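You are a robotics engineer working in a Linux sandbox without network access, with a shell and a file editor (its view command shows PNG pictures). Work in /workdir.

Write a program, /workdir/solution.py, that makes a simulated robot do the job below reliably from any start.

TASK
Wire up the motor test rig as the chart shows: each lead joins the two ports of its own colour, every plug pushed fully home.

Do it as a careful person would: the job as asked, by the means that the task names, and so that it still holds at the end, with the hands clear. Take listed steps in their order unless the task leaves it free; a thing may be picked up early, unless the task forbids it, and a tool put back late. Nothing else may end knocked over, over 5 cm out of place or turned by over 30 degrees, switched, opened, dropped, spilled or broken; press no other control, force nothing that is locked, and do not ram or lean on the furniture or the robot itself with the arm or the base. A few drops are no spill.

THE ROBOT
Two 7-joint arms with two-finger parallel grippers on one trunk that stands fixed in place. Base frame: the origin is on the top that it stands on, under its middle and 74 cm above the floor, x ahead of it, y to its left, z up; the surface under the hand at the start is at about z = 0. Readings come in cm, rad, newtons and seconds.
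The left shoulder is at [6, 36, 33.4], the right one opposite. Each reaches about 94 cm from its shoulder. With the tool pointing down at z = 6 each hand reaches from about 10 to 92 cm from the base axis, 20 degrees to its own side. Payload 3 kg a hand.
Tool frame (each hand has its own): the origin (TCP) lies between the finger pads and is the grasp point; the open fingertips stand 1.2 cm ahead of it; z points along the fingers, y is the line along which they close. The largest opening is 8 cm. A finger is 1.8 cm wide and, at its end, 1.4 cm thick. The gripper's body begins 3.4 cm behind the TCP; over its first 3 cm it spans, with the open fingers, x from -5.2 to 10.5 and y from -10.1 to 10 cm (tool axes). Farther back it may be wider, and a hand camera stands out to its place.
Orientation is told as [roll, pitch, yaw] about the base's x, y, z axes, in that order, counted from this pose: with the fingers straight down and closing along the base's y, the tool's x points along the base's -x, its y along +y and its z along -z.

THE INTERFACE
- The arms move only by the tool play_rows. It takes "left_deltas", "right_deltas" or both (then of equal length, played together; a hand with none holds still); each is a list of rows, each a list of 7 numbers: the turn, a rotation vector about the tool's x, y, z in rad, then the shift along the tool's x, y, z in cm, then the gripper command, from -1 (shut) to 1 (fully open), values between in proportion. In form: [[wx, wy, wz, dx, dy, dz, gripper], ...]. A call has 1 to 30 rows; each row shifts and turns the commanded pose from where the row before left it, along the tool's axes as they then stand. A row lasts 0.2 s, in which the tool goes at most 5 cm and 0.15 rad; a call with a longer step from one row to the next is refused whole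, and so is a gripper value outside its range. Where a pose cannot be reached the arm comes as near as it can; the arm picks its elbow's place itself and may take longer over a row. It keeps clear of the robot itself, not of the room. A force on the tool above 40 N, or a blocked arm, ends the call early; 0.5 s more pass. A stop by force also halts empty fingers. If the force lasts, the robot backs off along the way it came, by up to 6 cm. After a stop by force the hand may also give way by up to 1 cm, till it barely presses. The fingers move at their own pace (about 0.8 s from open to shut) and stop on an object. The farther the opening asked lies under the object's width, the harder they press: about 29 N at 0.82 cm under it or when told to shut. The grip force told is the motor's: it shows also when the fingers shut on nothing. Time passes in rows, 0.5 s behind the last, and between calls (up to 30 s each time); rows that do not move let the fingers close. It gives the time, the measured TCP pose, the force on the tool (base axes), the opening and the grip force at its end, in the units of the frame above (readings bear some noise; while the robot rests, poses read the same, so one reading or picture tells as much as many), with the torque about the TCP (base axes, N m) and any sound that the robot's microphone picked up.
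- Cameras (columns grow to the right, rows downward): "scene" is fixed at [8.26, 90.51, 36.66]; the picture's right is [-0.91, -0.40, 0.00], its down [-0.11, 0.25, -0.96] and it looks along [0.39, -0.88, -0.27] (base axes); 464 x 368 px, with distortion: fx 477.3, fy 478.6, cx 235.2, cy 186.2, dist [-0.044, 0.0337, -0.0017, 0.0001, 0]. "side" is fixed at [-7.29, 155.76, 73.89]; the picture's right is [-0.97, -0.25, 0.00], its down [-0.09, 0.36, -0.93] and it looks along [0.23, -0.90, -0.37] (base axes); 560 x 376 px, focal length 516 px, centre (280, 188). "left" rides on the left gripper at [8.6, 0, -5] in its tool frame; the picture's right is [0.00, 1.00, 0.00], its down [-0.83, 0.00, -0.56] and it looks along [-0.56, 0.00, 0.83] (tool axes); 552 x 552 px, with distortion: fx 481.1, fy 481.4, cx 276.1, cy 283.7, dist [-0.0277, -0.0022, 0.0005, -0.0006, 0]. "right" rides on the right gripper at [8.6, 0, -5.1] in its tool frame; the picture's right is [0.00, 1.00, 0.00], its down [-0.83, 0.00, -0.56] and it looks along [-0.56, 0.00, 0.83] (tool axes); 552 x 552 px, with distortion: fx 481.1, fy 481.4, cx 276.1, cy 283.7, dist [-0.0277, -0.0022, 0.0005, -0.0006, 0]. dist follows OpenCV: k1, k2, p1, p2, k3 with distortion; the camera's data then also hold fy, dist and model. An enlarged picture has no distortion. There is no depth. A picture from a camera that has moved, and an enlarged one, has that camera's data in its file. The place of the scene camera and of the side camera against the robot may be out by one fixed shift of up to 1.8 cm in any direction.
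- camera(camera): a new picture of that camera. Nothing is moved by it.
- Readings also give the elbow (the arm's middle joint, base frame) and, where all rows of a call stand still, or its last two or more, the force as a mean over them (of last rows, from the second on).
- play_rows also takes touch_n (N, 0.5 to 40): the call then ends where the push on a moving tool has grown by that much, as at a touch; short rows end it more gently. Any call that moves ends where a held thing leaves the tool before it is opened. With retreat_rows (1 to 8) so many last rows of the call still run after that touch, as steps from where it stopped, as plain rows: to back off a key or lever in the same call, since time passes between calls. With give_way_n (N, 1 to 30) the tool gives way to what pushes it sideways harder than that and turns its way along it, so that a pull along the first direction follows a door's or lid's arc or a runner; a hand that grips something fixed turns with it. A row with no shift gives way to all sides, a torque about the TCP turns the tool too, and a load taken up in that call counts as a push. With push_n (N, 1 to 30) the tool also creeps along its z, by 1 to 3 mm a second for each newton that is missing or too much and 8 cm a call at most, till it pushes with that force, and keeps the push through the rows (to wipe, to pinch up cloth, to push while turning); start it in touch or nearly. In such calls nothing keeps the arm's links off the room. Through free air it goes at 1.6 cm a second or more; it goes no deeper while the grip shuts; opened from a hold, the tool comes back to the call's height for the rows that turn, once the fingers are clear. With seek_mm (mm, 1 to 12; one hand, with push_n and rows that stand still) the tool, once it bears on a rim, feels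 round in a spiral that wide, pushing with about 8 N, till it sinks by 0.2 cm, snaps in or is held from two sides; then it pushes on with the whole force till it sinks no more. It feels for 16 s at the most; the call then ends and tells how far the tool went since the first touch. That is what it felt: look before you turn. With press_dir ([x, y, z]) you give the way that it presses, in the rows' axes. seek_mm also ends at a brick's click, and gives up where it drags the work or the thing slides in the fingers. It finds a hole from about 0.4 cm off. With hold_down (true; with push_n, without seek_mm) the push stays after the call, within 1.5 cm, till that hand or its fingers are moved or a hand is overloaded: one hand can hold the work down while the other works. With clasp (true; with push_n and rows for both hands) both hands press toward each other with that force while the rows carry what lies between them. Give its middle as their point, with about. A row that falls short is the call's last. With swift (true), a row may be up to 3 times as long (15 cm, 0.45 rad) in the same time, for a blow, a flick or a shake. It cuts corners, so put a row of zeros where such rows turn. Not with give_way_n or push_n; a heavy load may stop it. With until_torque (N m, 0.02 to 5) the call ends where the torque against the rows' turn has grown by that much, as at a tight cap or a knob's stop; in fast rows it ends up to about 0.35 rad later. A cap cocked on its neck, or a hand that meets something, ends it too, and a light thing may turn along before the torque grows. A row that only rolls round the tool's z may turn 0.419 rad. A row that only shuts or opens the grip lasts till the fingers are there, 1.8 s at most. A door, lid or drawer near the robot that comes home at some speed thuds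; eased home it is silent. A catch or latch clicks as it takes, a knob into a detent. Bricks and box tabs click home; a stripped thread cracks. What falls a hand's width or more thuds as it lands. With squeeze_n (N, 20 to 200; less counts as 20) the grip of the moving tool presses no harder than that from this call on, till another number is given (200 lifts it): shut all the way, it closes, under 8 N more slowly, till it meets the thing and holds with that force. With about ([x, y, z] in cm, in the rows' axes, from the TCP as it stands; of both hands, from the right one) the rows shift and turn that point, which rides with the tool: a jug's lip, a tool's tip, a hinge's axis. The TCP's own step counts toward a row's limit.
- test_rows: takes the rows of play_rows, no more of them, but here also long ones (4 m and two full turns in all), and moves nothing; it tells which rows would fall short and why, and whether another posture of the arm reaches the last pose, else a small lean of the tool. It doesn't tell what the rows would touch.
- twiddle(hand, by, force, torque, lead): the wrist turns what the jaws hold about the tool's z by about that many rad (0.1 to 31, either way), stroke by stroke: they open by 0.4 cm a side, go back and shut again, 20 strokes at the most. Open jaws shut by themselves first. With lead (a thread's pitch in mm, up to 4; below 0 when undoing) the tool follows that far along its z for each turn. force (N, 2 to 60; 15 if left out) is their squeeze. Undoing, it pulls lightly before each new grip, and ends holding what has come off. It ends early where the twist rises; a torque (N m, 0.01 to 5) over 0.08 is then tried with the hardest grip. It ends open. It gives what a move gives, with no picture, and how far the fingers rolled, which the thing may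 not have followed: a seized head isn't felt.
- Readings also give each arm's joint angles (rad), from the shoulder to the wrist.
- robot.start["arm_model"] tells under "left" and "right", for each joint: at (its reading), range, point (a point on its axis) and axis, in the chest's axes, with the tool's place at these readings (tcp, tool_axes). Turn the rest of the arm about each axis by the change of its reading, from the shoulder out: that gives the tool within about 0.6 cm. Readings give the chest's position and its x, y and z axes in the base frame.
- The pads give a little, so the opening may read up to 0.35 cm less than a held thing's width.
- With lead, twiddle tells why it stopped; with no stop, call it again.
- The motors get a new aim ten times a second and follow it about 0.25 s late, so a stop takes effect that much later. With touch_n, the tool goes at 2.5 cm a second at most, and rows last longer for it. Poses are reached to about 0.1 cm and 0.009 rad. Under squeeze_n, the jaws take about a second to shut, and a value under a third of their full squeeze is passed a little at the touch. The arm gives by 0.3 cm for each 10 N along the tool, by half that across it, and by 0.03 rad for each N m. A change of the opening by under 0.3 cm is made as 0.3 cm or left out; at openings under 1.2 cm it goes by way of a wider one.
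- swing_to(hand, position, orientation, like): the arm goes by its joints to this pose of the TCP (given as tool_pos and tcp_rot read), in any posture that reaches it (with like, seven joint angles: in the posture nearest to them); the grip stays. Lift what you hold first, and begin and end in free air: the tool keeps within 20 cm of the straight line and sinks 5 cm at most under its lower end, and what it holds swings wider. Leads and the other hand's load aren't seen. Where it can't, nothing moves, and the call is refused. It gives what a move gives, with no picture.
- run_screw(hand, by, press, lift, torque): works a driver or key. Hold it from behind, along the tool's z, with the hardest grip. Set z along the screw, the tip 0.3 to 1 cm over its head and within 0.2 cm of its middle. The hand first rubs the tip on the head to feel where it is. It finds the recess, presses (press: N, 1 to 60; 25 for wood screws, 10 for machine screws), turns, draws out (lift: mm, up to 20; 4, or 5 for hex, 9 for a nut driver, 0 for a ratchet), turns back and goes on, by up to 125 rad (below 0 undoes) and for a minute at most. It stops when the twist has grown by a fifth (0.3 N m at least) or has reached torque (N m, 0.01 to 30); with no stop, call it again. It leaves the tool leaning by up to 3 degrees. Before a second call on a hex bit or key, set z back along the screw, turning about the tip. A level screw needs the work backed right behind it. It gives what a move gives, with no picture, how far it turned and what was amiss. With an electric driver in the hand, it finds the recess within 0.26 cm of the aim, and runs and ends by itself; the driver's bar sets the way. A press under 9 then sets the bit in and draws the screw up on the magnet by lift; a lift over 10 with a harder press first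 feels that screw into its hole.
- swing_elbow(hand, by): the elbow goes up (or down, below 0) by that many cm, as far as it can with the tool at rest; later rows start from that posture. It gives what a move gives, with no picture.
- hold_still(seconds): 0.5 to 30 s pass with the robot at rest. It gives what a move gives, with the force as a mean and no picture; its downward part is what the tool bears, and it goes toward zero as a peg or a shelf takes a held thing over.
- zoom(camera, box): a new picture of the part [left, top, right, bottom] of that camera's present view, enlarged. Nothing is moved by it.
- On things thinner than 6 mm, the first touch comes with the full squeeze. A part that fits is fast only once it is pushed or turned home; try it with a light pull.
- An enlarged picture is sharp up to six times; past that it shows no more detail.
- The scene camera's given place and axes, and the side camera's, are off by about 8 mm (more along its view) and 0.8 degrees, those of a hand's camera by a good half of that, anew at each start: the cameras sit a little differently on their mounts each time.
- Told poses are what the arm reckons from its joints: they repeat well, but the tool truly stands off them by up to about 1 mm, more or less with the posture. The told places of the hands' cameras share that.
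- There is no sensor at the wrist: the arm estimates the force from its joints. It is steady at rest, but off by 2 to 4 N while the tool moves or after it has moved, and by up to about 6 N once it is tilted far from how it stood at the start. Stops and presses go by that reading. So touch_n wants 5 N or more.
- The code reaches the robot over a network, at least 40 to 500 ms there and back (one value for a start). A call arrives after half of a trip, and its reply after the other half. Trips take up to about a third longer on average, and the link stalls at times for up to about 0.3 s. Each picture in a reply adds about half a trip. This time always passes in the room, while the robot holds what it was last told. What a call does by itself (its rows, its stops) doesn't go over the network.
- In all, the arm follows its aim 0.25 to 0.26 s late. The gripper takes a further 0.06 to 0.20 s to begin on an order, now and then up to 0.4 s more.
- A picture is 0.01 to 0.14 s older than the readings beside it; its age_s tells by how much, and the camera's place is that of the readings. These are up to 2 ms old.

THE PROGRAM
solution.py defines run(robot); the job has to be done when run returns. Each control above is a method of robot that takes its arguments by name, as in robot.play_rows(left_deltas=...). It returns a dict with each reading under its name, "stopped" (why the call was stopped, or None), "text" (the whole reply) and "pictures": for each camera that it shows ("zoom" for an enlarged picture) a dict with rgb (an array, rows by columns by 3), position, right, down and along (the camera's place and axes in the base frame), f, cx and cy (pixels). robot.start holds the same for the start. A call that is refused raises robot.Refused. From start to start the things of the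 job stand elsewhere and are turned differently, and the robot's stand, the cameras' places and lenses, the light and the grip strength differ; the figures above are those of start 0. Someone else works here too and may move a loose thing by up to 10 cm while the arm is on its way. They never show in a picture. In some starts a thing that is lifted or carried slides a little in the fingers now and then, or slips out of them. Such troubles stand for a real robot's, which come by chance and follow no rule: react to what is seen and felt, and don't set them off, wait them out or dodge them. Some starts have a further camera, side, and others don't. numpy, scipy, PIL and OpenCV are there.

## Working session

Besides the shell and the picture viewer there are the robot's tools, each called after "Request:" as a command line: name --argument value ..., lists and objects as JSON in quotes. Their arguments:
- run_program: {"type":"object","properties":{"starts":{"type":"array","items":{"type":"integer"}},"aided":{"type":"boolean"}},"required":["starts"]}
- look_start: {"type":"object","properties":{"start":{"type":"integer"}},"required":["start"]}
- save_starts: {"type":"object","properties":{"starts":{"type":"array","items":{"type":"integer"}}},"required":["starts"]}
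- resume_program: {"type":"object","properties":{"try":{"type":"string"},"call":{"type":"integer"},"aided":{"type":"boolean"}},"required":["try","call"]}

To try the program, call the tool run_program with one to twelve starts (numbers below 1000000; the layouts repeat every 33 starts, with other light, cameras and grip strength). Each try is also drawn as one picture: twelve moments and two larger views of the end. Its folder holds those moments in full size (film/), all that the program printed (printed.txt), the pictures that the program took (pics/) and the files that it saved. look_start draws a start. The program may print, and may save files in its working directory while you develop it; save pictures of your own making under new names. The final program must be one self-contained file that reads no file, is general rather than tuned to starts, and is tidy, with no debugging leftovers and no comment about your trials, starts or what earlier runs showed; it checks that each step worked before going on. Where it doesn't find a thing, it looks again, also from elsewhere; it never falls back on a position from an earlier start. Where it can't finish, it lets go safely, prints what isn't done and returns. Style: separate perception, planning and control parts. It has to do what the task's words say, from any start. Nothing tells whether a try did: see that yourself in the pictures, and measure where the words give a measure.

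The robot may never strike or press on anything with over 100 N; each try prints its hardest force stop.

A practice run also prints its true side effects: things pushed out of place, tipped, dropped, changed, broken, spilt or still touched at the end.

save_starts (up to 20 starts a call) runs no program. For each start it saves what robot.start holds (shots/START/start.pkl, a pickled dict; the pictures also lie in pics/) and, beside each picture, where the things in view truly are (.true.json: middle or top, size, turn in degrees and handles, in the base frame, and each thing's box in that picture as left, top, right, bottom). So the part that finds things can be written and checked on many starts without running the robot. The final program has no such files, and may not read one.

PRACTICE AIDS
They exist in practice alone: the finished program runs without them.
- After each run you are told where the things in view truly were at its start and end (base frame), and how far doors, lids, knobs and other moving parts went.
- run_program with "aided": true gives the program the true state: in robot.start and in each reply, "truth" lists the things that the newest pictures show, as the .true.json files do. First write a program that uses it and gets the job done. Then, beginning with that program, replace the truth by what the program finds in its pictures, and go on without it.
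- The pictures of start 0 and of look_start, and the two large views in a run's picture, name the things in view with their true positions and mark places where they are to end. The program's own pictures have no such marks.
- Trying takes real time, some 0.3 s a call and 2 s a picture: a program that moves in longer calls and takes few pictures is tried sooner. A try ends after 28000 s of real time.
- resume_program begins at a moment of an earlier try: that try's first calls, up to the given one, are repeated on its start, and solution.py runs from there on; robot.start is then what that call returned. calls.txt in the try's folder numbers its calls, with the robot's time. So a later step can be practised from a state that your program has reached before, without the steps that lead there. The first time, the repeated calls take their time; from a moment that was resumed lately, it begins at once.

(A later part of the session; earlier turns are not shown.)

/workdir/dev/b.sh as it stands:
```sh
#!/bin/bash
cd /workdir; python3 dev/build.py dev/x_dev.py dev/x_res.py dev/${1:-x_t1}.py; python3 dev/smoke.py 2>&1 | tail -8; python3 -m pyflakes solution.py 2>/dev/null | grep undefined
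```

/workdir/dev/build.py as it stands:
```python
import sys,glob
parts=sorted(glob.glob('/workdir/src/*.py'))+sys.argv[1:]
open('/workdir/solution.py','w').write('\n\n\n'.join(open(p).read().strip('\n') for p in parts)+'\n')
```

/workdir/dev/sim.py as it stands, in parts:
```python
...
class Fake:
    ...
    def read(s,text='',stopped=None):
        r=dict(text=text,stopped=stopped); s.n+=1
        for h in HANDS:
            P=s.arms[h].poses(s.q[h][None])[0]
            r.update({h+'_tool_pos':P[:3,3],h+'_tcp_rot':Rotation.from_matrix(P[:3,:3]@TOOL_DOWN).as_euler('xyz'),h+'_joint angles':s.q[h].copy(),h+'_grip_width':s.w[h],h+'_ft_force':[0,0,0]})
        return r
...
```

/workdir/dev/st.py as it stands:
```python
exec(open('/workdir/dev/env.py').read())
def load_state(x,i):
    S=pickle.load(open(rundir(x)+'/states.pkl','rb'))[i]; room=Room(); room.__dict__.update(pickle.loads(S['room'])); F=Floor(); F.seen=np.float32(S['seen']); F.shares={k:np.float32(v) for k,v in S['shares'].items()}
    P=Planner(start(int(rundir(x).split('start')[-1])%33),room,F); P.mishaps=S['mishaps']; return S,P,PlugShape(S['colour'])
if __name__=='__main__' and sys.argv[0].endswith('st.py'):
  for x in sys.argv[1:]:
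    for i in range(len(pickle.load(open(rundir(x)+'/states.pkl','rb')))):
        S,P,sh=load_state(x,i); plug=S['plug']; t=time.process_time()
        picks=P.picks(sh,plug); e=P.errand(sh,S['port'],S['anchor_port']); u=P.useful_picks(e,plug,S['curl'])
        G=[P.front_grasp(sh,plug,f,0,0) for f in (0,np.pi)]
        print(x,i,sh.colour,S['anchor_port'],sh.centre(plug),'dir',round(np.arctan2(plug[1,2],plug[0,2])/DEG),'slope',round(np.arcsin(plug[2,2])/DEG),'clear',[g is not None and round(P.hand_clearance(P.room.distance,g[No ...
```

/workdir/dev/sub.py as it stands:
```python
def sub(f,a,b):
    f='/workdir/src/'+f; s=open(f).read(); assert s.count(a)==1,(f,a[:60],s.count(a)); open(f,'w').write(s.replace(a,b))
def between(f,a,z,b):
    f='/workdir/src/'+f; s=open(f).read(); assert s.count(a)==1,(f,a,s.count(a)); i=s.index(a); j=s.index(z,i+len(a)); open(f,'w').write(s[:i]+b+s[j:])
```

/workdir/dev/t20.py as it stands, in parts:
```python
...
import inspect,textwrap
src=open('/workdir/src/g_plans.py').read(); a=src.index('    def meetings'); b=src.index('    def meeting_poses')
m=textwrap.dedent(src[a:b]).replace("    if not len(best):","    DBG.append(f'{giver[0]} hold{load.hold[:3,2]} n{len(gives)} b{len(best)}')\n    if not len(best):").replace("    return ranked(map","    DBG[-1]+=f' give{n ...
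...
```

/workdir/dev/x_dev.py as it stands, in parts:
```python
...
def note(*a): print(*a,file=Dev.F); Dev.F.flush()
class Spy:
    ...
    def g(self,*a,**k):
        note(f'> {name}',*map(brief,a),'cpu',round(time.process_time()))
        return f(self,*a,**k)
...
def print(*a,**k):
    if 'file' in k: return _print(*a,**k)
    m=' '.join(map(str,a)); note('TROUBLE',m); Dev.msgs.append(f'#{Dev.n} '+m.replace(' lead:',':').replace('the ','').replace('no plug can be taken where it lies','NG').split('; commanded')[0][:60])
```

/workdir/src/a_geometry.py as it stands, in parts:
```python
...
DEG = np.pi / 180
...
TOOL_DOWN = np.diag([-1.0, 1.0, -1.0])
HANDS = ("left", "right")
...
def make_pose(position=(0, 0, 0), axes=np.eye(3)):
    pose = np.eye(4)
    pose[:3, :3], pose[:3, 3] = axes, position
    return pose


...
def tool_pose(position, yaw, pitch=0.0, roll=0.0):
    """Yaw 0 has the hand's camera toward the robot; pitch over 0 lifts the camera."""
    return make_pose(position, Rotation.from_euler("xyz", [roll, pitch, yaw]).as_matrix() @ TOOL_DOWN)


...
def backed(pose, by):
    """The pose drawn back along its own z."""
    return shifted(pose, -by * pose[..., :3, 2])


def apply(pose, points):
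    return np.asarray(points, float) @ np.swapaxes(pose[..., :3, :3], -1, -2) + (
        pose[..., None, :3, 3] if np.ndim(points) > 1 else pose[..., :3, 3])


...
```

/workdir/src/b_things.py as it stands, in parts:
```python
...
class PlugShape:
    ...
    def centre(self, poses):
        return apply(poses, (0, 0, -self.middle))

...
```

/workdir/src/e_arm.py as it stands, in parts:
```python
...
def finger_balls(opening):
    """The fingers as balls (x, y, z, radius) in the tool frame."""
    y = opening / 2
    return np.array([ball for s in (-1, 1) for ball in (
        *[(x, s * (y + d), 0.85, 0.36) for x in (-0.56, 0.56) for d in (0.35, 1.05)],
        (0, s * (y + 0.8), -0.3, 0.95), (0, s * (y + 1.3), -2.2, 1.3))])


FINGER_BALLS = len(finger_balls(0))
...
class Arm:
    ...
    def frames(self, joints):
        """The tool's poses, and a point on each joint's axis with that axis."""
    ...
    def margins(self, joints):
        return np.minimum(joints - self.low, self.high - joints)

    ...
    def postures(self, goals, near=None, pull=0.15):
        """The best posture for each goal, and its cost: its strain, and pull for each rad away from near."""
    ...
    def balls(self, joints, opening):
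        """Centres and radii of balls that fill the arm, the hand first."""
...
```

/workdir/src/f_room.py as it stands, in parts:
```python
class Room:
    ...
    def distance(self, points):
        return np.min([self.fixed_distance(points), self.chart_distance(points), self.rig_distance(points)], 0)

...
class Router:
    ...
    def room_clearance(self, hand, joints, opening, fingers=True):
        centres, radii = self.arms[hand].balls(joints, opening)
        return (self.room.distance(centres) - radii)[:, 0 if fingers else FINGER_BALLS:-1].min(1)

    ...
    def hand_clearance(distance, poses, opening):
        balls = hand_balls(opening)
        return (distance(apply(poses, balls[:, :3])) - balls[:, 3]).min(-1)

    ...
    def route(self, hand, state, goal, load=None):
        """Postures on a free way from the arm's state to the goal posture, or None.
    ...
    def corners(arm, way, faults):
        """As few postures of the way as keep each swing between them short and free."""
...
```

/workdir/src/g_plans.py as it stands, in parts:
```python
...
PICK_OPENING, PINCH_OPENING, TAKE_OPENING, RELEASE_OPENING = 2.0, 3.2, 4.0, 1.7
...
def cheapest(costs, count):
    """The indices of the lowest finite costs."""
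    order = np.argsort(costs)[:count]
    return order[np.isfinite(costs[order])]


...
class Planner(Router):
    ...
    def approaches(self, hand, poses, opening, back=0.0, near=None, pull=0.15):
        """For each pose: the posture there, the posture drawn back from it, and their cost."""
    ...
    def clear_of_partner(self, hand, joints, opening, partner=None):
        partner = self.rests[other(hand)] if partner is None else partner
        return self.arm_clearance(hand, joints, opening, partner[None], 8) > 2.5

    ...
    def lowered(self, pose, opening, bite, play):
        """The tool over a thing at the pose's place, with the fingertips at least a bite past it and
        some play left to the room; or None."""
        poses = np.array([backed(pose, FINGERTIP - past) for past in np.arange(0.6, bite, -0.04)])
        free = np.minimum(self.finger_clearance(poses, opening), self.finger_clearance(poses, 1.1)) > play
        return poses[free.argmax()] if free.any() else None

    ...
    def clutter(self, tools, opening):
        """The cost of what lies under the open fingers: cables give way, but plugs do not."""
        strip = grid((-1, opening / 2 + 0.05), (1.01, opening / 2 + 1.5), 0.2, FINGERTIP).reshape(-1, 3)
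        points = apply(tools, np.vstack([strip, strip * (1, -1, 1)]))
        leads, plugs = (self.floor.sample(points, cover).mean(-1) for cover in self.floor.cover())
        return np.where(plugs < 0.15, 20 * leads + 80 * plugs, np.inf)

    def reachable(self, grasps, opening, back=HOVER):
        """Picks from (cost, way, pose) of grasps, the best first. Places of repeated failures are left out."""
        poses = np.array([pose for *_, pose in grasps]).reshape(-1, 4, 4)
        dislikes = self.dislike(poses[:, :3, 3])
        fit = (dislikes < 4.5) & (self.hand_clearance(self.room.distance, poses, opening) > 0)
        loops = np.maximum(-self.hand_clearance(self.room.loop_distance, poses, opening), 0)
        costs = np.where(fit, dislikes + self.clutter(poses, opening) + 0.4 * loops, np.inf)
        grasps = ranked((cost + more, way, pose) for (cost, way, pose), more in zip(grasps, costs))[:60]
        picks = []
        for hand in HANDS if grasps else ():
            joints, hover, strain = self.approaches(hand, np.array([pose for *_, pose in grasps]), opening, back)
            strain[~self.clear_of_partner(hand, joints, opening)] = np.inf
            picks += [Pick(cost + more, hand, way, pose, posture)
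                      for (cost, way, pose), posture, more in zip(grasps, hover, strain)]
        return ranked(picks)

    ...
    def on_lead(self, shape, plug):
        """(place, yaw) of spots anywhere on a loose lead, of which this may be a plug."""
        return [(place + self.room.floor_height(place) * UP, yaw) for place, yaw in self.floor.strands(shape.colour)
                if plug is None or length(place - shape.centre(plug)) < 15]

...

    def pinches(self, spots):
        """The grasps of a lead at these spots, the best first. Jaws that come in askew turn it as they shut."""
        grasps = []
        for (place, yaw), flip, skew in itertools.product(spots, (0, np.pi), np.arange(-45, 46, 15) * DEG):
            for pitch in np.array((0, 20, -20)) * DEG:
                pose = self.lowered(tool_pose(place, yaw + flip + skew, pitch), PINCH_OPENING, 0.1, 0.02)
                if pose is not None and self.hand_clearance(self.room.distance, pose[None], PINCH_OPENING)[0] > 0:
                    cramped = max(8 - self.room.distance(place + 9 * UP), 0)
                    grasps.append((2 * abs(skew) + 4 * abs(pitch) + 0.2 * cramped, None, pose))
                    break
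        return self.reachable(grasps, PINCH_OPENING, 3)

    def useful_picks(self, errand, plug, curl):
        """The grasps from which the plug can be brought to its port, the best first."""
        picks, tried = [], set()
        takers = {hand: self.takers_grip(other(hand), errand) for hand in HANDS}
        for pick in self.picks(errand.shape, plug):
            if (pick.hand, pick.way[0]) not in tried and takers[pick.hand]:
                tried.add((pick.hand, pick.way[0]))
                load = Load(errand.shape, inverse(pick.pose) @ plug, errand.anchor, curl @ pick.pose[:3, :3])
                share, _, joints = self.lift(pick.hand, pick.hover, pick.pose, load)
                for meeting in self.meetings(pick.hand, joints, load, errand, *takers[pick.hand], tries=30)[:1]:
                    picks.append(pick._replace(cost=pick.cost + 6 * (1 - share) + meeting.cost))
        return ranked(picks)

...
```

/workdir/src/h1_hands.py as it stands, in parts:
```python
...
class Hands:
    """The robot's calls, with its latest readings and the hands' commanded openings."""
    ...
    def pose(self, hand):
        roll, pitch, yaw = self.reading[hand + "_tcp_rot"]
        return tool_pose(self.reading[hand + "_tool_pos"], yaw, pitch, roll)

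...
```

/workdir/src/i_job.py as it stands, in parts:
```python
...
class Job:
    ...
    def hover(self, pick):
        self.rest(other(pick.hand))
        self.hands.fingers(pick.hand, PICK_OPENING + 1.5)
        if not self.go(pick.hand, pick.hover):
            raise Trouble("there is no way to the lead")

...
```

```bash
cd /workdir && cat dev/x_dev.py dev/x_res.py; cat dev/t.py
```

```text
import pickle,time,traceback,functools
np.set_printoptions(precision=2,suppress=True,linewidth=200)
class Dev:
    F=None; n=0; robot=None; fits=[]; job=None; truth=None; depth=0; quiet=False; states=[]
def note(*a): print(*a,file=Dev.F); Dev.F.flush()
class Spy:
    def __init__(s,r): s.r=r; s.start=r.start; s.Refused=r.Refused
    def __getattr__(s,name):
        def f(**k):
            Dev.n+=1
            try: r=getattr(s.r,name)(**k)
            except s.Refused as e: note(f'   #{Dev.n} {name} REFUSED',str(e)[:300]); raise
            if 'truth' in r and r['truth']: Dev.truth=r['truth']
            if 'stopped' in r and 'left_tool_pos' in r:
                h=k.get('hand') or ('left' if 'left_deltas' in k else 'right')
                extra=[l for l in r['text'].splitlines() if l.startswith('heard') or 'short' in l or 'slid' in l]
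                o={a:b for a,b in k.items() if a not in('hand','left_deltas','right_deltas','position','orientation','like','press_dir','about')}
                if not Dev.quiet or r['stopped']: note(f'   #{Dev.n} t{r["t"]:.0f} {name[:4]} {h[0]}',np.array(r[h+'_tool_pos']),np.round(np.array(r[h+'_tcp_rot'])/DEG).astype(int),'w',r[h+'_grip_width'],'F',np.array(r[h+'_ft_force']).round(0),o or '',(r['stopped'] or '').split('; the commanded')[0].split('hand): ')[-1],' '.join(extra)[:300])
            else: note(f'   #{Dev.n} {name}',k)
            return r
        return f
def brief(a):
    if isinstance(a,PlugShape): return a.colour
    if isinstance(a,Errand): return f'{a.shape.colour}>{a.port}'
    if isinstance(a,Load): return f'curl{a.curl}'
    if isinstance(a,(str,int,np.integer)): return str(a)
    return '.'
def trace(cls,name):
    f=getattr(cls,name)
    @functools.wraps(f)
    def g(self,*a,**k):
        note(f'> {name}',*map(brief,a),'cpu',round(time.process_time()))
        return f(self,*a,**k)
    setattr(cls,name,g)
def pack(v):
    ok,b=cv2.imencode('.jpg',v.image.astype(np.uint8)[:,:,::-1],[cv2.IMWRITE_JPEG_QUALITY,97,cv2.IMWRITE_JPEG_SAMPLING_FACTOR,cv2.IMWRITE_JPEG_SAMPLING_FACTOR_444])
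    return dict(jpg=b,pose=v.pose,focal=v.focal,centre=v.centre,dist=v.dist,**v.dev)
_vi=View.__init__
def _vinit(s,picture,mount=np.eye(4),balls=((),()),palette=None,*a,**k):
    _vi(s,picture,mount,balls,palette,*a,**k); s.dev=dict(span=(a or (42,))[0],balls=balls,palette=palette and dict(vars(palette)),n=Dev.n,truth=Dev.truth,tools=Dev.job and {h:(Dev.job.hands.pose(h),Dev.job.hands.width(h)) for h in HANDS})
View.__init__=_vinit
def logged(kind,views,shape,guess,pose,fit,**more):
    d=inverse(guess)@pose; c=apply(pose,(0,0,-shape.end/2))
    T=[t for t in (Dev.truth or []) if t['name']==shape.colour+' plug']
    t=min(T,key=lambda t:length(c-t['centre'])) if T else None
    held=kind in('hold','blade'); t=None if kind not in('rest','near') else t
    note('   fit',len(Dev.fits),kind,shape.colour,*(('tip',pose[:3,3],'tilt',np.round(pose[:2,2]/DEG),'abs',round((np.arctan2(pose[1,0],pose[0,0])/DEG+90)%180-90)) if held else (c,'slope',round(np.arcsin(pose[2,2])/DEG))),'moved',shape.centre(d)+shape.middle*UP,d[:2,2],'roll',round(np.arctan2(d[1,0],d[0,0])/DEG),'fit',np.round(fit,2),*(('| err',c-t['centre'],t['tilt']) if t and length(c-t['centre'])<4 else ()))
    Dev.fits.append(dict(kind=kind,views=[pack(v) for v in views],colour=shape.colour,guess=guess,pose=pose,fits=fit,n=Dev.n,**more))
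def caller(): return traceback.extract_stack()[-3].name
_fit,_track,_rest,_blade=fit_plug,track_plug,locate_resting_plug,track_blade
def fit_plug(views,doubts,shape,guess,spread,*a):
    r=_fit(views,doubts,shape,guess,spread,*a)
    if caller()=='pick_up': logged('near',views,shape,guess,*r)
    return r
def track_plug(view,doubt,shape,hold,spread):
    r=_track(view,doubt,shape,hold,spread); logged('over' if caller()=='hand_over' else 'hold',[view],shape,hold,*r); return r
def locate_resting_plug(views,shape,guess,room):
    r=_rest(views,shape,guess,room); logged('rest',views,shape,guess,*r); return r
def track_blade(V,shape,hold):
    r=_blade(V,shape,hold); logged('blade',V,shape,hold,*r); return r
_tap=Job.tap
def _ltap(s,hand,plug):
    Dev.quiet=True
    try: r=_tap(s,hand,plug)
    finally: Dev.quiet=False
    m=min((shifted(seated_pose(s.room.rig,p,PlugShape('white')),.92*UP) for p in (8,9)),key=lambda m:length((m-r)[:3,3])); d=inverse(m)@r; e=inverse(m)@plug
    note(f'   #{Dev.n} tap want',e[:2,3],'got',d[:3,3],'tw',round((np.arctan2(d[1,0],d[0,0])/DEG+90)%180-90),'F',np.round(s.hands.reading[hand+'_ft_force']),'snap'*s.hands.heard('snap')); return r
Job.tap=_ltap
_ld=Job.lay_down
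def _lld(s,hand,errand,ways):
    w=_ld(s,hand,errand,ways); c=w.pose[:3,:3]@s.loads[hand].curl; note('   curl',round(np.arctan2(c[1],c[0])/DEG)%360); return w
Job.lay_down=_lld
_up=Planner.useful_picks
def _lup(s,errand,plug,curl):
    r=_up(s,errand,plug,curl)
    if not r:
        note('   no useful pick; picks:',len(s.picks(errand.shape,plug)),'state',len(Dev.states))
        Dev.states.append(dict(colour=errand.shape.colour,port=errand.port,anchor_port=errand.anchor_port,plug=plug,curl=curl,room=pickle.dumps(vars(s.room)),seen=s.floor.seen.astype(np.float16),shares={k:v.astype(np.float16) for k,v in s.floor.shares.items()},mishaps=s.mishaps))
    return r
Planner.useful_picks=_lup
for _n in [n for n in vars(Job) if n not in('__init__','go','go_to_any','rest','look_at','wired','errand','grasp','hover','take_up','let_go','tap','look_from_side','go_over_port','disc_offset','attempt','loose_plugs','look_for','note_height','note_empty','ROUNDS','ATTEMPTS') and not n.startswith('__') and callable(getattr(Job,n)) and not isinstance(vars(Job)[n],staticmethod)]: trace(Job,_n)
def snap(tag,point=None):
    J=Dev.job; R=J.hands.robot
    try:
        h=min(HANDS,key=lambda h:J.hands.pose(h)[2,3]); p=J.hands.pose(h)[:3,3]
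        note('   SNAP',tag); R.camera(camera=h); R.camera(camera=other(h))
        v=View(R.start['pictures']['scene']); u=np.clip(v.project(p*(1,1,.6)),(70,70),(394,298)); R.zoom(camera='scene',box=[int(x) for x in np.r_[u-70,u+70]])
    except Exception as e: note('snap failed',e)
_rec=Job.recover
def _lrec(s):
    if any(np.abs(s.hands.joints(h)-s.planner.rests[h]).max()>.1 for h in HANDS): snap('recover')
    return _rec(s)
Job.recover=_lrec
_sd=Job.set_down
def _lsd(s,hand):
    had=hand in s.loads; c=had and s.loads[hand].shape.colour; r=_sd(s,hand)
    if had: note('   set down at',s.spots[c])
    return r
Job.set_down=_lsd
_do=Job.disc_offset
def _ldo(s,hand,place):
    r=_do(s,hand,place); note('   disc',r); return r
Job.disc_offset=_ldo
def dev_run(robot,body):
    Dev.F=open('log.txt','w')
    try:
        Dev.job=Job(Spy(robot)); body(Dev.job)
    except Exception as e:
        traceback.print_exc(file=Dev.F); print('EXC',str(e)[:100])
    if Dev.job: pickle.dump((Dev.job.rigs,[pack(v) for v in getattr(Dev.job,'port_views',[])],dict(Dev.job.room.seated)),open('ports.pkl','wb'))
    pickle.dump(Dev.states,open('states.pkl','wb'))
    pickle.dump(Dev.fits,open('fits.pkl','wb')); Dev.F.close()

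_sp=standing_plug
def standing_plug(views,rig,port,shape):
    r=_sp(views,rig,port,shape)
    if not getattr(Dev.job,'port_views',None) or Dev.job.port_views[-1] is not views[-1]: Dev.job.port_views=getattr(Dev.job,'port_views',[])+list(views)
    if r[1]: note('   port',port,np.round(r,2),'' if port in Dev.job.room.seated else 'NOT SEATED')
    return r
def _lnh(s,port,h):
    Dev.heights=getattr(Dev,'heights',[])+[(int(port),round(float(h),2))]; note('   HEIGHT',port,round(h,2),'w',s.hands.width('left'),s.hands.width('right'))
Job.note_height=_lnh
_print=print; Dev.msgs=[]
def print(*a,**k):
    if 'file' in k: return _print(*a,**k)
    m=' '.join(map(str,a)); note('TROUBLE',m); Dev.msgs.append(f'#{Dev.n} '+m.replace(' lead:',':').replace('the ','').replace('no plug can be taken where it lies','NG').split('; commanded')[0][:60])
MODEL={'left': {'at': [-0.16424, -0.19181, 0.00349, 2.44625, 0.00087, 0.88837, -0.16144], 'range': [[-2.86234, 2.86234], [-1.72788, 1.72788], [-2.86234, 2.86234], [0.10472, 3.03687], [-2.86234, 2.86234], [-0.57596, 3.12414], [-3.64774, 2.07694]], 'point': [[6.0, 36.0, 0.0], [6.0, 36.0, 0.0], [0.06, 35.01, 31.02], [8.05, 36.31, 32.6], [42.58, 41.93, 14.74], [42.58, 41.93, 14.74], [51.25, 43.34, 4.03]], 'axis': [[0.0, 0.0, -1.0], [-0.1635, 0.9865, 0.0], [0.1881, 0.0312, -0.9817], [-0.1602, 0.9871, 0.0007], [-0.7652, -0.1246, 0.6316], [-0.1608, 0.987, -0.0001], [0.0011, 0.0003, 1.0]], 'slides': [False, False, False, False, False, False, False], 'tcp': [51.24, 43.33, -5.97], 'tool_axes': [[-1.0, 0.0, 0.0011], [0.0, 1.0, -0.0003], [-0.0011, -0.0003, -1.0]]}, 'right': {'at': [0.31119, -0.07278, 0.09826, 2.17747, 0.00855, 1.03515, 0.40352], 'range': [[-2.86234, 2.86234], [-1.72788, 1.72788], [-2.86234, 2.86234], [0.10472, 3.03687], [-2.86234, 2.86234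], [-0.57596, 3.12414], [-3.64774, 2.07694]], 'point': [[6.0, -36.0, 0.0], [6.0, -36.0, 0.0], [3.81, -36.7, 31.52], [11.36, -33.43, 32.12], [45.57, -18.69, 19.66], [45.57, -18.69, 19.66], [53.67, -15.21, 8.98]], 'axis': [[0.0, 0.0, 1.0], [-0.3063, 0.9519, 0.0], [-0.0693, -0.0223, 0.9973], [-0.3979, 0.9174, -0.0071], [0.791, 0.3391, -0.5092], [-0.3939, 0.9192, 0.0003], [0.0012, 0.0008, -1.0]], 'slides': [False, False, False, False, False, False, False], 'tcp': [53.68, -15.2, -1.02], 'tool_axes': [[-1.0, -0.0013, -0.0012], [-0.0013, 1.0, 0.0008], [0.0012, 0.0008, -1.0]]}}
def resumed(robot):
    robot.start.setdefault('arm_model',MODEL); P=robot.start['pictures']=dict(robot.start.get('pictures') or {})
    for c in ('left','right'): P[c]=robot.camera(camera=c)['pictures'][c]
    for k,v in {'chest position': [0.01, 0.0, 33.41], 'chest axes': [[1.0, 0.0004, 0.0], [-0.0004, 1.0, 0.0], [0.0, 0.0, 1.0]]}.items(): robot.start.setdefault(k,v)
    return robot
#!/usr/bin/env python3
# t.py RUN call [before] [after] : log lines around a call
import sys,re
run,call=sys.argv[1],int(sys.argv[2]); b=int(sys.argv[3]) if len(sys.argv)>3 else 15; a=int(sys.argv[4]) if len(sys.argv)>4 else 2
on=False
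for l in open(f'/workdir/runs/{run}/log.txt'):
    m=re.match(r'\s+#(\d+) ',l)
    if m:
        n=int(m.group(1)); on=call-b<=n<=call+a
    if on:
        l=re.sub(r' cpu \d+','',l.rstrip()); l=l.replace("{'push_n': 30, 'seek_mm': 4}",'PRESS').replace('it sank and bears again, or is held from two sides','sank').replace('(the readings are from after the stop)','')
        l=re.sub(r"\{'camera': '(\w)\w+'.*",r'\1',l); l=re.sub(r'\s+',' ',l).replace('[ ','[')
        print(l[:170])
```

```bash
cd /workdir && cat > dev/t50.py <<'E'
exec(open('/workdir/dev/st.py').read().split('if __name__')[0])
for i in (3,4,6,8):
    S,P,sh=load_state('073_start6',i); plug=S['plug']
    picks=P.pinches(P.on_lead(sh,plug))
    print(i,sh.colour,sh.centre(plug),len(picks))
    for p in picks[:5]:
        st={h:(P.rests[h],8) for h in HANDS}; st[p.hand]=(P.rests[p.hand],3.5)
        t=time.process_time(); w=P.route(p.hand,st,p.hover)
        arm=P.arms[p.hand]; j=p.hover[None]
        print('  ',p.hand,round(p.cost,1),p.pose[:3,3],None if w is None else len(w),round(time.process_time()-t),'clear',P.room_clearance(p.hand,j,3.5),'margin',arm.margins(j).min(), 'elbow',arm.frames(j)[1][0,3])
E
python3 dev/t50.py; grep -n "no way to the lead" -B12 runs/073_start6/log.txt | cut -c1-150 | head -50
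```

```text
3 white [ 0.25 10.72  0.6 ] 4
   left 3.1 [ 1.6  15.8   1.24] None 10 clear [0.83] margin 0.1627566940046088 elbow [ 0.93 22.26 62.59]
   left 3.2 [ 1.6  15.8   1.24] None 10 clear [0.7] margin 0.1612648277955553 elbow [ 0.9  22.29 62.6 ]
   left 3.9 [ 1.6  15.8   1.24] None 10 clear [0.9] margin 0.16267471251071441 elbow [ 0.92 22.26 62.59]
   left 3.9 [ 1.6  15.8   1.24] None 10 clear [0.89] margin 0.16074924644784794 elbow [ 0.9 22.3 62.6]
4 white [4.48 9.47 0.6 ] 4
   left 3.1 [ 1.6  15.8   1.24] None 11 clear [0.83] margin 0.1627566940046088 elbow [ 0.93 22.26 62.59]
   left 3.2 [ 1.6  15.8   1.24] None 10 clear [0.7] margin 0.1612648277955553 elbow [ 0.9  22.29 62.6 ]
   left 3.9 [ 1.6  15.8   1.24] None 10 clear [0.9] margin 0.16267471251071441 elbow [ 0.92 22.26 62.59]
   left 3.9 [ 1.6  15.8   1.24] None 9 clear [0.89] margin 0.16074924644784794 elbow [ 0.9 22.3 62.6]
6 white [ 0.28 10.74  0.6 ] 0
8 white [4.49 9.47 0.6 ] 0
747-   #543 t949 swin l [25.2  10.1  30.61] [-21  20 -64] w 7.97 F [ 1. -0.  0.]   
748-   #544 t950 swin l [ 7.4   4.75 23.58] [  0  46 -40] w 7.97 F [1. 0. 1.]   
749-   #545 camera {'camera': 'left'}
750-   #546 zoom {'camera': 'left', 'box': [207, 201, 348, 342]}
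751-   #547 zoom {'camera': 'left', 'box': [231, 257, 375, 401]}
752-   fit 39 rest white [ 0.24 10.69  0.6 ] slope 0 moved [-0.   -0.07  0.12] [-0.   -0.01] roll 0 fit 0.89
753-   no useful pick; picks: 0 state 3
754-   fit 40 rest white [4.47 9.44 0.6 ] slope 0 moved [-0.   -0.05  0.09] [-0.   -0.02] roll 0 fit 0.9
755-   no useful pick; picks: 0 state 4
756-> rearrange white>9 . cpu 58
757-> pinch_up white>9 . . cpu 59
758-   #548 t955 play l [ 7.45  4.75 23.61] [  0  46 -40] w 3.5 F [1. 0. 1.]   
759:TROUBLE white lead: there is no way to the lead
--
862-   #600 t1042 swin l [28.28 11.05 31.21] [-20  20 -64] w 8.01 F [ 1. -1. -0.]   
863-   #601 t1044 swin l [11.77  3.41 23.56] [  0  46 -40] w 8.01 F [2. 0. 1.]   
864-   #602 camera {'camera': 'left'}
865-   #603 zoom {'camera': 'left', 'box': [207, 198, 348, 339]}
866-   #604 zoom {'camera': 'left', 'box': [184, 145, 322, 283]}
867-   fit 45 rest white [4.48 9.46 0.6 ] slope 0 moved [-0.   -0.12  0.13] [-0.  0.] roll 0 fit 0.9
868-   no useful pick; picks: 0 state 9
869-   fit 46 rest white [ 0.26 10.71  0.6 ] slope 0 moved [-0.   -0.14  0.1 ] [-0.   -0.03] roll 0 fit 0.89
870-   no useful pick; picks: 0 state 10
871-> rearrange white>9 . cpu 80
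872-> pinch_up white>9 . . cpu 81
873-   #605 t1050 play l [11.81  3.42 23.58] [  0  46 -40] w 3.5 F [2. 0. 1.]   
874:TROUBLE white lead: there is no way to the lead
--
1769-   #1210 t2176 swin l [28.18 11.01 31.1 ] [-20  20 -64] w 2.7 F [ 4.  0. -2.]   
1770-   #1211 t2178 swin l [11.51  3.41 23.54] [  0  46 -40] w 2.7 F [ 3. -1. -2.]   
1771-   #1212 camera {'camera': 'left'}
1772-   #1213 zoom {'camera': 'left', 'box': [209, 200, 350, 341]}
1773-   #1214 zoom {'camera': 'left', 'box': [187, 146, 325, 284]}
1774-   fit 85 rest white [4.48 9.47 0.6 ] slope 0 moved [-0.   -0.09  0.03] [-0.  0.] roll 0 fit 0.9
1775-   no useful pick; picks: 0 state 17
1776-   fit 86 rest white [ 0.26 10.73  0.6 ] slope 0 moved [-0.   -0.12  0.13] [-0.   -0.04] roll 0 fit 0.9
1777-   no useful pick; picks: 0 state 18
1778-> rearrange white>9 . cpu 167
1779-> pinch_up white>9 . . cpu 168
1780-   #1215 t2188 play l [11.51  3.42 23.59] [  0  46 -40] w 2.69 F [ 2.  0. -2.]   
1781:TROUBLE white lead: there is no way to the lead
--
1855-   #1251 t2270 swin l [28.31 11.07 31.26] [-20  20 -64] w 8.01 F [ 4.  0. -2.]   
1856-   #1252 t2271 swin l [11.74  3.44 23.56] [  0  46 -40] w 8.01 F [ 2. -0. -2.]   
1857-   #1253 camera {'camera': 'left'}
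1858-   #1254 zoom {'camera': 'left', 'box': [205, 200, 346, 340]}
1859-   #1255 zoom {'camera': 'left', 'box': [184, 146, 321, 284]}
1860-   fit 89 rest white [4.48 9.47 0.6 ] slope 0 moved [-0.   -0.11  0.07] [-0.  0.] roll 0 fit 0.9
1861-   no useful pick; picks: 0 state 21
1862-   fit 90 rest white [ 0.26 10.72  0.6 ] slope 0 moved [-0.   -0.13  0.16] [-0.   -0.04] roll 0 fit 0.89
```

```bash
cd /workdir && cat dev/q.py; python3 dev/q.py 073_start6:545,602 >/dev/null; python3 - <<'E'
exec(open('/workdir/dev/st.py').read().split('if __name__')[0])
S,P,sh=load_state('073_start6',3); plug=S['plug']
print([(p.round(1).tolist(),round(y/DEG)) for p,y in P.on_lead(sh,plug)])
picks=P.pinches(P.on_lead(sh,plug))
for p in picks: print(Rotation.from_matrix(p.pose[:3,:3]@TOOL_DOWN).as_euler('xyz')/DEG, p.hover)
print(P.rests['left'])
E
```

```text
exec(open('/workdir/dev/env.py').read())
ims=[]; A=[a for a in sys.argv[1:] if a[0]!='-']
for a in A:
    x,_,ns=a.partition(':'); d=rundir(x); PM=picmap(d)
    for n in ns.split(','):
        lo,_,hi=n.partition('-')
        for k in range(int(lo),int(hi or lo)+1):
            for p in [PM[k]] if k in PM else []:
                im=cv2.imread(p)[:,:,::-1].copy(); im=cv2.resize(im,None,fx=552/max(im.shape),fy=552/max(im.shape),interpolation=cv2.INTER_AREA); im=np.clip(im*1.15,0,255).astype(np.uint8); cv2.putText(im,f'{x[-8:]} #{k}',(5,25),0,.8,(255,255,255),2); ims.append(im)
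big='-b' in sys.argv
save(ims,min(3 if big else 4,len(ims)),scale=.85 if big else .62)
[([2.6, 19.0, 0.2], 70), ([1.0, 13.6, 0.2], 70), ([2.2, 17.8, 0.2], 70), ([3.2, 20.2, 0.2], 60), ([0.2, 10.8, 0.2], 70), ([1.6, 15.8, 0.2], 70), ([4.2, 21.2, 0.2], 30), ([0.6, 12.2, 0.2], 80), ([5.2, 11.8, 0.2], 70), ([4.4, 9.6, 0.2], 70), ([6.2, 15.0, 0.2], 70), ([5.8, 13.8, 0.2], 70), ([6.6, 16.2, 0.2], 70), ([7.2, 18.2, 0.2], 70)]
[ 0.  0. 55.] [ 1.71  0.22  0.39  2.87  2.24 -0.11  0.81]
[   0.    0. -125.] [ 1.71  0.22  0.39  2.88  2.23 -0.1  -2.33]
[ 0.  0. 40.] [ 1.71  0.22  0.39  2.87  2.24 -0.11  0.55]
[   0.    0. -140.] [ 1.71  0.22  0.39  2.88  2.23 -0.1  -2.58]
[-0.01 -0.8  -0.01  2.5  -0.01  1.44 -1.59]
```

View /workdir/dev/a.png

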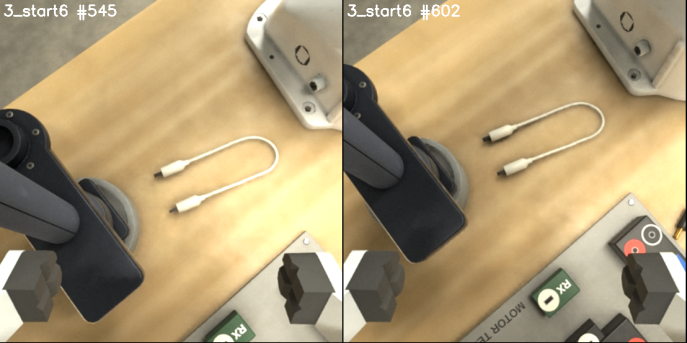

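```bash
cd /workdir && cat > dev/t51.py <<'E'
exec(open('/workdir/dev/st.py').read().split('if __name__')[0])
S,P,sh=load_state('073_start6',3); plug=S['plug']
G=[]
for (place,yaw),flip,skew,pitch in itertools.product(P.on_lead(sh,plug),(0,np.pi),np.arange(-45,46,15)*DEG,np.array((0,20,-20,35,-35))*DEG):
    pose=P.lowered(tool_pose(place,yaw+flip+skew,pitch),PINCH_OPENING,.1,.02)
    if pose is not None and P.hand_clearance(P.room.distance,pose[None],PINCH_OPENING)[0]>0: G.append((place,flip,skew,pitch,pose))
T=np.array([g[-1] for g in G]); print(len(T)); cl=P.clutter(T,PINCH_OPENING)
for h in HANDS:
    t=time.process_time(); j,hov,c=P.approaches(h,T,PINCH_OPENING,3); ok=P.clear_of_partner(h,j,PINCH_OPENING); print(h,np.isfinite(c).sum(),(np.isfinite(c)&ok).sum(),(np.isfinite(c+cl)&ok).sum(),time.process_time()-t)
    for i in cheapest(c+cl+np.where(ok,0,np.inf),8):
        st={k:(P.rests[k],8) for k in HANDS}; st[h]=(P.rests[h],3.5)
        t=time.process_time(); w=P.route(h,st,hov[i])
        print('  ',G[i][0],np.round(np.array(G[i][1:4])/DEG),round(c[i],1),round(cl[i],1),hov[i],None if w is None else len(w),round(time.process_time()-t))
E
python3 dev/t51.py
```

```text
62
left 4 4 4 0.07556645100000026
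   [ 1.6 15.8  0.2] [  0. -15.   0.] 1.1 1.5 [ 1.71  0.22  0.39  2.87  2.24 -0.11  0.81] None 11
   [ 1.6 15.8  0.2] [180. -15.   0.] 1.2 1.5 [ 1.71  0.22  0.39  2.88  2.23 -0.1  -2.33] None 9
   [ 1.6 15.8  0.2] [  0. -30.   0.] 1.2 1.7 [ 1.71  0.22  0.39  2.87  2.24 -0.11  0.55] None 10
   [ 1.6 15.8  0.2] [180. -30.   0.] 1.2 1.7 [ 1.71  0.22  0.39  2.88  2.23 -0.1  -2.58] None 9
right 0 0 0 0.06949665299999452
```

```bash
cd /workdir && cat > dev/t51.py <<'E'
exec(open('/workdir/dev/st.py').read().split('if __name__')[0])
S,P,sh=load_state('073_start6',3); plug=S['plug']
G=[]
for (place,yaw),flip,skew,pitch in itertools.product(P.on_lead(sh,plug)[8:],(0,np.pi),np.arange(-45,46,45)*DEG,np.array((0,20,-20,35,-35))*DEG):
    pose=P.lowered(tool_pose(place,yaw+flip+skew,pitch),PINCH_OPENING,.1,.02)
    if place[1]>14.9 and place[1]<15.1: 
        if pose is None: print(np.round(np.array((flip,skew,pitch))/DEG),'no lower'); continue
        s=f'{np.round(np.array((flip,skew,pitch))/DEG)} hand {P.hand_clearance(P.room.distance,pose[None],PINCH_OPENING)[0]:.1f} z{pose[:3,2]}'
        for h in HANDS:
            j,c=P.arms[h].postures(pose[None]); ce,ra=P.arms[h].balls(j,3); d=(P.room.distance(ce)-ra)[0,FINGER_BALLS:-1]; s+=f' | {h[0]} {c[0]:.1f} room {d.min():.1f} @{d.argmin()-len(d)}'
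        print(s)
E
python3 dev/t51.py; cat src/a_geometry.py | sed -n 20,120p
```

```text
[  0. -45.   0.] hand 0.0 z[ 0.  0. -1.] | l 0.3 room -1.4 @-3 | r 0.0 room -4.9 @-7
[  0. -45.  20.] no lower
[  0. -45. -20.] no lower
[  0. -45.  35.] no lower
[  0. -45. -35.] no lower
[0. 0. 0.] hand -0.9 z[ 0.  0. -1.] | l 0.3 room -1.4 @-3 | r 0.0 room -4.3 @-7
[ 0.  0. 20.] no lower
[  0.   0. -20.] no lower
[ 0.  0. 35.] no lower
[  0.   0. -35.] no lower
[ 0. 45.  0.] hand 0.0 z[ 0.  0. -1.] | l 0.3 room -1.4 @-3 | r 0.0 room -4.9 @-7
[ 0. 45. 20.] no lower
[  0.  45. -20.] no lower
[ 0. 45. 35.] no lower
[  0.  45. -35.] no lower
[180. -45.   0.] hand 0.0 z[ 0.  0. -1.] | l 0.3 room -1.0 @-3 | r 0.0 room -4.9 @-7
[180. -45.  20.] no lower
[180. -45. -20.] no lower
[180. -45.  35.] no lower
[180. -45. -35.] no lower
[180.   0.   0.] hand 0.0 z[ 0.  0. -1.] | l 0.3 room -1.4 @-3 | r 0.0 room -4.9 @-7
[180.   0.  20.] no lower
[180.   0. -20.] no lower
[180.   0.  35.] no lower
[180.   0. -35.] no lower
[180.  45.   0.] hand 0.0 z[ 0.  0. -1.] | l 0.3 room -1.4 @-3 | r 0.0 room -3.9 @-7
[180.  45.  20.] no lower
[180.  45. -20.] no lower
[180.  45.  35.] no lower
[180.  45. -35.] no lower
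class Trouble(Exception):
    """A step did not work out; the job decides how to go on."""


class NoGrasp(Trouble):
    """A lead lies so that no plug of it can be taken; plug is the pose of one, if one was found."""

    def __init__(self, reason, plug=None):
        super().__init__(reason)
        self.plug = plug


def other(hand):
    return "left" if hand == "right" else "right"


def ranked(options):
    """The options that will do, the cheapest first."""
    return sorted((option for option in options if np.isfinite(option[0])), key=lambda option: option[0])


def unit(v):
    v = np.asarray(v, float)
    return v / np.maximum(np.linalg.norm(v, axis=-1, keepdims=True), 1e-9)


def length(v):
    return np.linalg.norm(v, axis=-1)


def flat(angle):
    """The level unit vector at this angle from the base's x."""
    return np.array([np.cos(angle), np.sin(angle), 0.0])


def make_pose(position=(0, 0, 0), axes=np.eye(3)):
    pose = np.eye(4)
    pose[:3, :3], pose[:3, 3] = axes, position
    return pose


def small_pose(values):
    return make_pose(values[:3], Rotation.from_rotvec(values[3:]).as_matrix())


def turn(axis, angle):
    return make_pose(axes=Rotation.from_euler(axis, angle).as_matrix())


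def tool_pose(position, yaw, pitch=0.0, roll=0.0):
    """Yaw 0 has the hand's camera toward the robot; pitch over 0 lifts the camera."""
    return make_pose(position, Rotation.from_euler("xyz", [roll, pitch, yaw]).as_matrix() @ TOOL_DOWN)


def shifted(pose, by):
    pose = np.array(pose)
    pose[..., :3, 3] += by
    return pose


def tilted(pose, spin):
    """The pose turned where it stands, by a rotation vector in the base frame."""
    return make_pose(pose[:3, 3], Rotation.from_rotvec(spin).as_matrix() @ pose[:3, :3])


def backed(pose, by):
    """The pose drawn back along its own z."""
    return shifted(pose, -by * pose[..., :3, 2])


def apply(pose, points):
    return np.asarray(points, float) @ np.swapaxes(pose[..., :3, :3], -1, -2) + (
        pose[..., None, :3, 3] if np.ndim(points) > 1 else pose[..., :3, 3])


def inverse(pose):
    return np.linalg.inv(pose)


def angle_between(a, b):
    return np.arccos(np.clip(((a[..., :3, :3] * b[..., :3, :3]).sum((-1, -2)) - 1) / 2, -1, 1))


def straight(a, b, step, turn_step=0.1):
    """Poses from a (left out) to b, on a line and about one axis."""
    spin = Rotation.from_matrix(b[:3, :3] @ a[:3, :3].T).as_rotvec()
    shift = b[:3, 3] - a[:3, 3]
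    count = int(np.ceil(max(length(shift) / step, length(spin) / turn_step, 1e-3)))
    return np.array([make_pose(a[:3, 3] + s * shift, Rotation.from_rotvec(s * spin).as_matrix() @ a[:3, :3])
                     for s in np.arange(1, count + 1) / count])


def chained(corners, step):
    """Poses from the first corner (left out) straight through all the others."""
    return np.concatenate([straight(a, b, step) for a, b in zip(corners, corners[1:])])


def box_distance(points, low, high):
    """Signed distance from points to an axis-parallel box."""
    outside = np.maximum(np.subtract(low, points), np.subtract(points, high))
    return length(np.maximum(outside, 0)) + np.minimum(outside.max(-1), 0)
```

```bash
cd /workdir && cat > /tmp/e.py <<'E'
exec(open('dev/sub.py').read())
between('g_plans.py','    def pinches(self, spots):','    def useful_picks','''    def pinches(self, spots):
        """The grasps of a lead at these spots, the best first.

        Jaws that come in askew turn the lead as they shut; jaws that lean take it with their lower corners."""
        grasps = []
        for (place, yaw), flip, skew, lean in itertools.product(spots, (0, np.pi), np.arange(-45, 46, 15) * DEG,
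                                                                np.array((0, 15, -15, 30, -30)) * DEG):
            pose = tool_pose(place, yaw + flip + skew, lean) @ make_pose((0.6 * np.sign(lean), 0, 0))
            pose = self.lowered(pose, PINCH_OPENING, -0.05 if lean else 0.1, 0.02)
            if pose is not None:
                cramped = max(8 - self.room.distance(backed(pose, 8)[:3, 3]), 0)
                grasps.append((2 * abs(skew) + 5 * abs(lean) + 0.2 * cramped, None, pose))
        return self.reachable(grasps, PINCH_OPENING, 3)

''')
sub('g_plans.py','in zip(grasps, costs))[:60]','in zip(grasps, costs))[:200]')
sub('g_plans.py','''            joints, hover, strain = self.approaches(hand, np.array([pose for *_, pose in grasps]), opening, back)
''','''            poses = np.array([pose for *_, pose in grasps])
            joints, hover, strain = self.approaches(hand, poses, opening, back)
            strain += np.maximum(np.abs(joints - self.rests[hand])[:, :5] - 1.4, 0).sum(1) * 4
''')
E
cat dev/sub.py; python3 /tmp/e.py; python3 dev/build.py; cat > dev/t50.py <<'E'
exec(open('/workdir/dev/st.py').read().split('if __name__')[0])
for i in (3,):
    S,P,sh=load_state('073_start6',i); plug=S['plug']; t=time.process_time()
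    picks=P.pinches(P.on_lead(sh,plug))
    print(i,sh.colour,sh.centre(plug),len(picks),time.process_time()-t)
    for p in picks[:8]:
        st={h:(P.rests[h],8) for h in HANDS}; st[p.hand]=(P.rests[p.hand],3.5)
        t=time.process_time(); w=P.route(p.hand,st,p.hover)
        arm=P.arms[p.hand]; j=p.hover[None]
        fb=apply(p.pose,finger_balls(.3)[:,:3])
        print('  ',p.hand,round(p.cost,1),p.pose[:3,3],p.pose[:3,2],fb[fb[:,2].argmin()],None if w is None else len(w),round(time.process_time()-t),'clear',P.room_clearance(p.hand,j,3.5),p.hover)
E
python3 dev/t50.py; head -c 600 dev/env.py
```

```text
def sub(f,a,b):
    f='/workdir/src/'+f; s=open(f).read(); assert s.count(a)==1,(f,a[:60],s.count(a)); open(f,'w').write(s.replace(a,b))
def between(f,a,z,b):
    f='/workdir/src/'+f; s=open(f).read(); assert s.count(a)==1,(f,a,s.count(a)); i=s.index(a); j=s.index(z,i+len(a)); open(f,'w').write(s[:i]+b+s[j:])
3 white [ 0.25 10.72  0.6 ] 26 2.129875359
   right 6.0 [ 5.2 11.8  1.4] [-0.38 -0.32 -0.87] [ 5.57 11.46  0.38] 2 0 clear [0.7] [0.94 0.62 0.51 2.13 0.07 0.86 0.67]
   right 6.8 [ 6.71 16.49  1.36] [ 0.09  0.24 -0.97] [ 6.13 16.36  0.39] 2 0 clear [0.74] [ 0.84  0.59  0.59  2.3  -1.4   0.34 -1.71]
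   right 7.7 [ 6.23 15.31  1.36] [ 0.02  0.26 -0.97] [ 5.7  15.03  0.39] 2 0 clear [1.1] [ 0.83  0.58  0.56  2.33 -1.42  0.25 -1.96]
   right 8.6 [ 6.15 15.31  1.36] [-0.04  0.25 -0.97] [ 5.71 14.9   0.39] 2 0 clear [1.81] [ 0.89  0.56  0.48  2.35 -1.27  0.14 -2.37]
   left 8.6 [ 0.09 10.51  1.36] [-0.09 -0.24 -0.97] [-0.27 10.98  0.39] 4 1 clear [0.72] [ 0.23  0.45  1.05  2.92 -2.35  0.3   1.63]
   right 9.1 [ 7.07 18.48  1.36] [-0.11  0.23 -0.97] [ 7.66 18.4   0.39] 4 0 clear [2.35] [ 0.57  0.77  0.79  2.25 -1.27  0.34  0.37]
   right 9.3 [ 7.15 18.51  1.36] [-0.04  0.25 -0.97] [ 7.69 18.28  0.39] 3 0 clear [2.29] [ 0.66  0.72  0.72  2.25 -1.34  0.32  0.74]
   right 9.3 [ 6.15 15.31  1.36] [-0.04  0.25 -0.97] [ 6.69 15.08  0.39] 2 0 clear [0.95] [ 0.74  0.62  0.62  2.34 -1.38  0.22  0.83]
import sys,glob,pickle,json,time
for _p in sorted(glob.glob('/workdir/src/*.py')): exec(compile(open(_p).read(),_p,'exec'))
np.set_printoptions(precision=2,suppress=True,linewidth=170)
def start(k): return pickle.load(open(f'/workdir/shots/{k}/start.pkl','rb'))
def loadpic(path):
    c=json.load(open(path[:-4]+'.json')); c['rgb']=cv2.imread(path)[:,:,::-1].copy(); return c
def survey(k):
    return pickle.load(open(sorted(glob.glob(f'/workdir/runs/*_start{k}/survey.pkl'))[-1],'rb'))
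def save(ims,cols,path='/workdir/dev/a.png',scale=1):
    h=max(i.shape[0] for i in ims); w=max(i.shape[1] for i
```

```bash
cd /workdir && cat > /tmp/e.py <<'E'
exec(open('dev/sub.py').read())
sub('g_plans.py','''            strain += np.maximum(np.abs(joints - self.rests[hand])[:, :5] - 1.4, 0).sum(1) * 4
''','''            strain += 15 * np.maximum(np.abs(joints[:, 0]) - 1.3, 0)
''')
E
python3 /tmp/e.py; python3 dev/t50.py | cut -c1-90 | head -4
cat >> dev/x_dev.py <<'E'
_ic=Hands.is_caught
def _lic(s,hand):
    r=_ic(s,hand); note('   caught',r); return r
Hands.is_caught=_lic
E
dev/b.sh 2>&1 | tail -2; cp -r src dev/bak/src_074
```

```text
3 white [ 0.25 10.72  0.6 ] 26 2.1101177769999997
   left 4.6 [ 0.09 10.51  1.36] [-0.09 -0.24 -0.97] [-0.27 10.98  0.39] 4 1 clear [0.72] [
   right 5.8 [ 5.2 11.8  1.4] [-0.38 -0.32 -0.87] [ 5.57 11.46  0.38] 2 0 clear [0.7] [0.9
   right 6.1 [ 6.71 16.49  1.36] [ 0.09  0.24 -0.97] [ 6.13 16.36  0.39] 2 0 clear [0.74] 
smoke ok: first call play_rows
```

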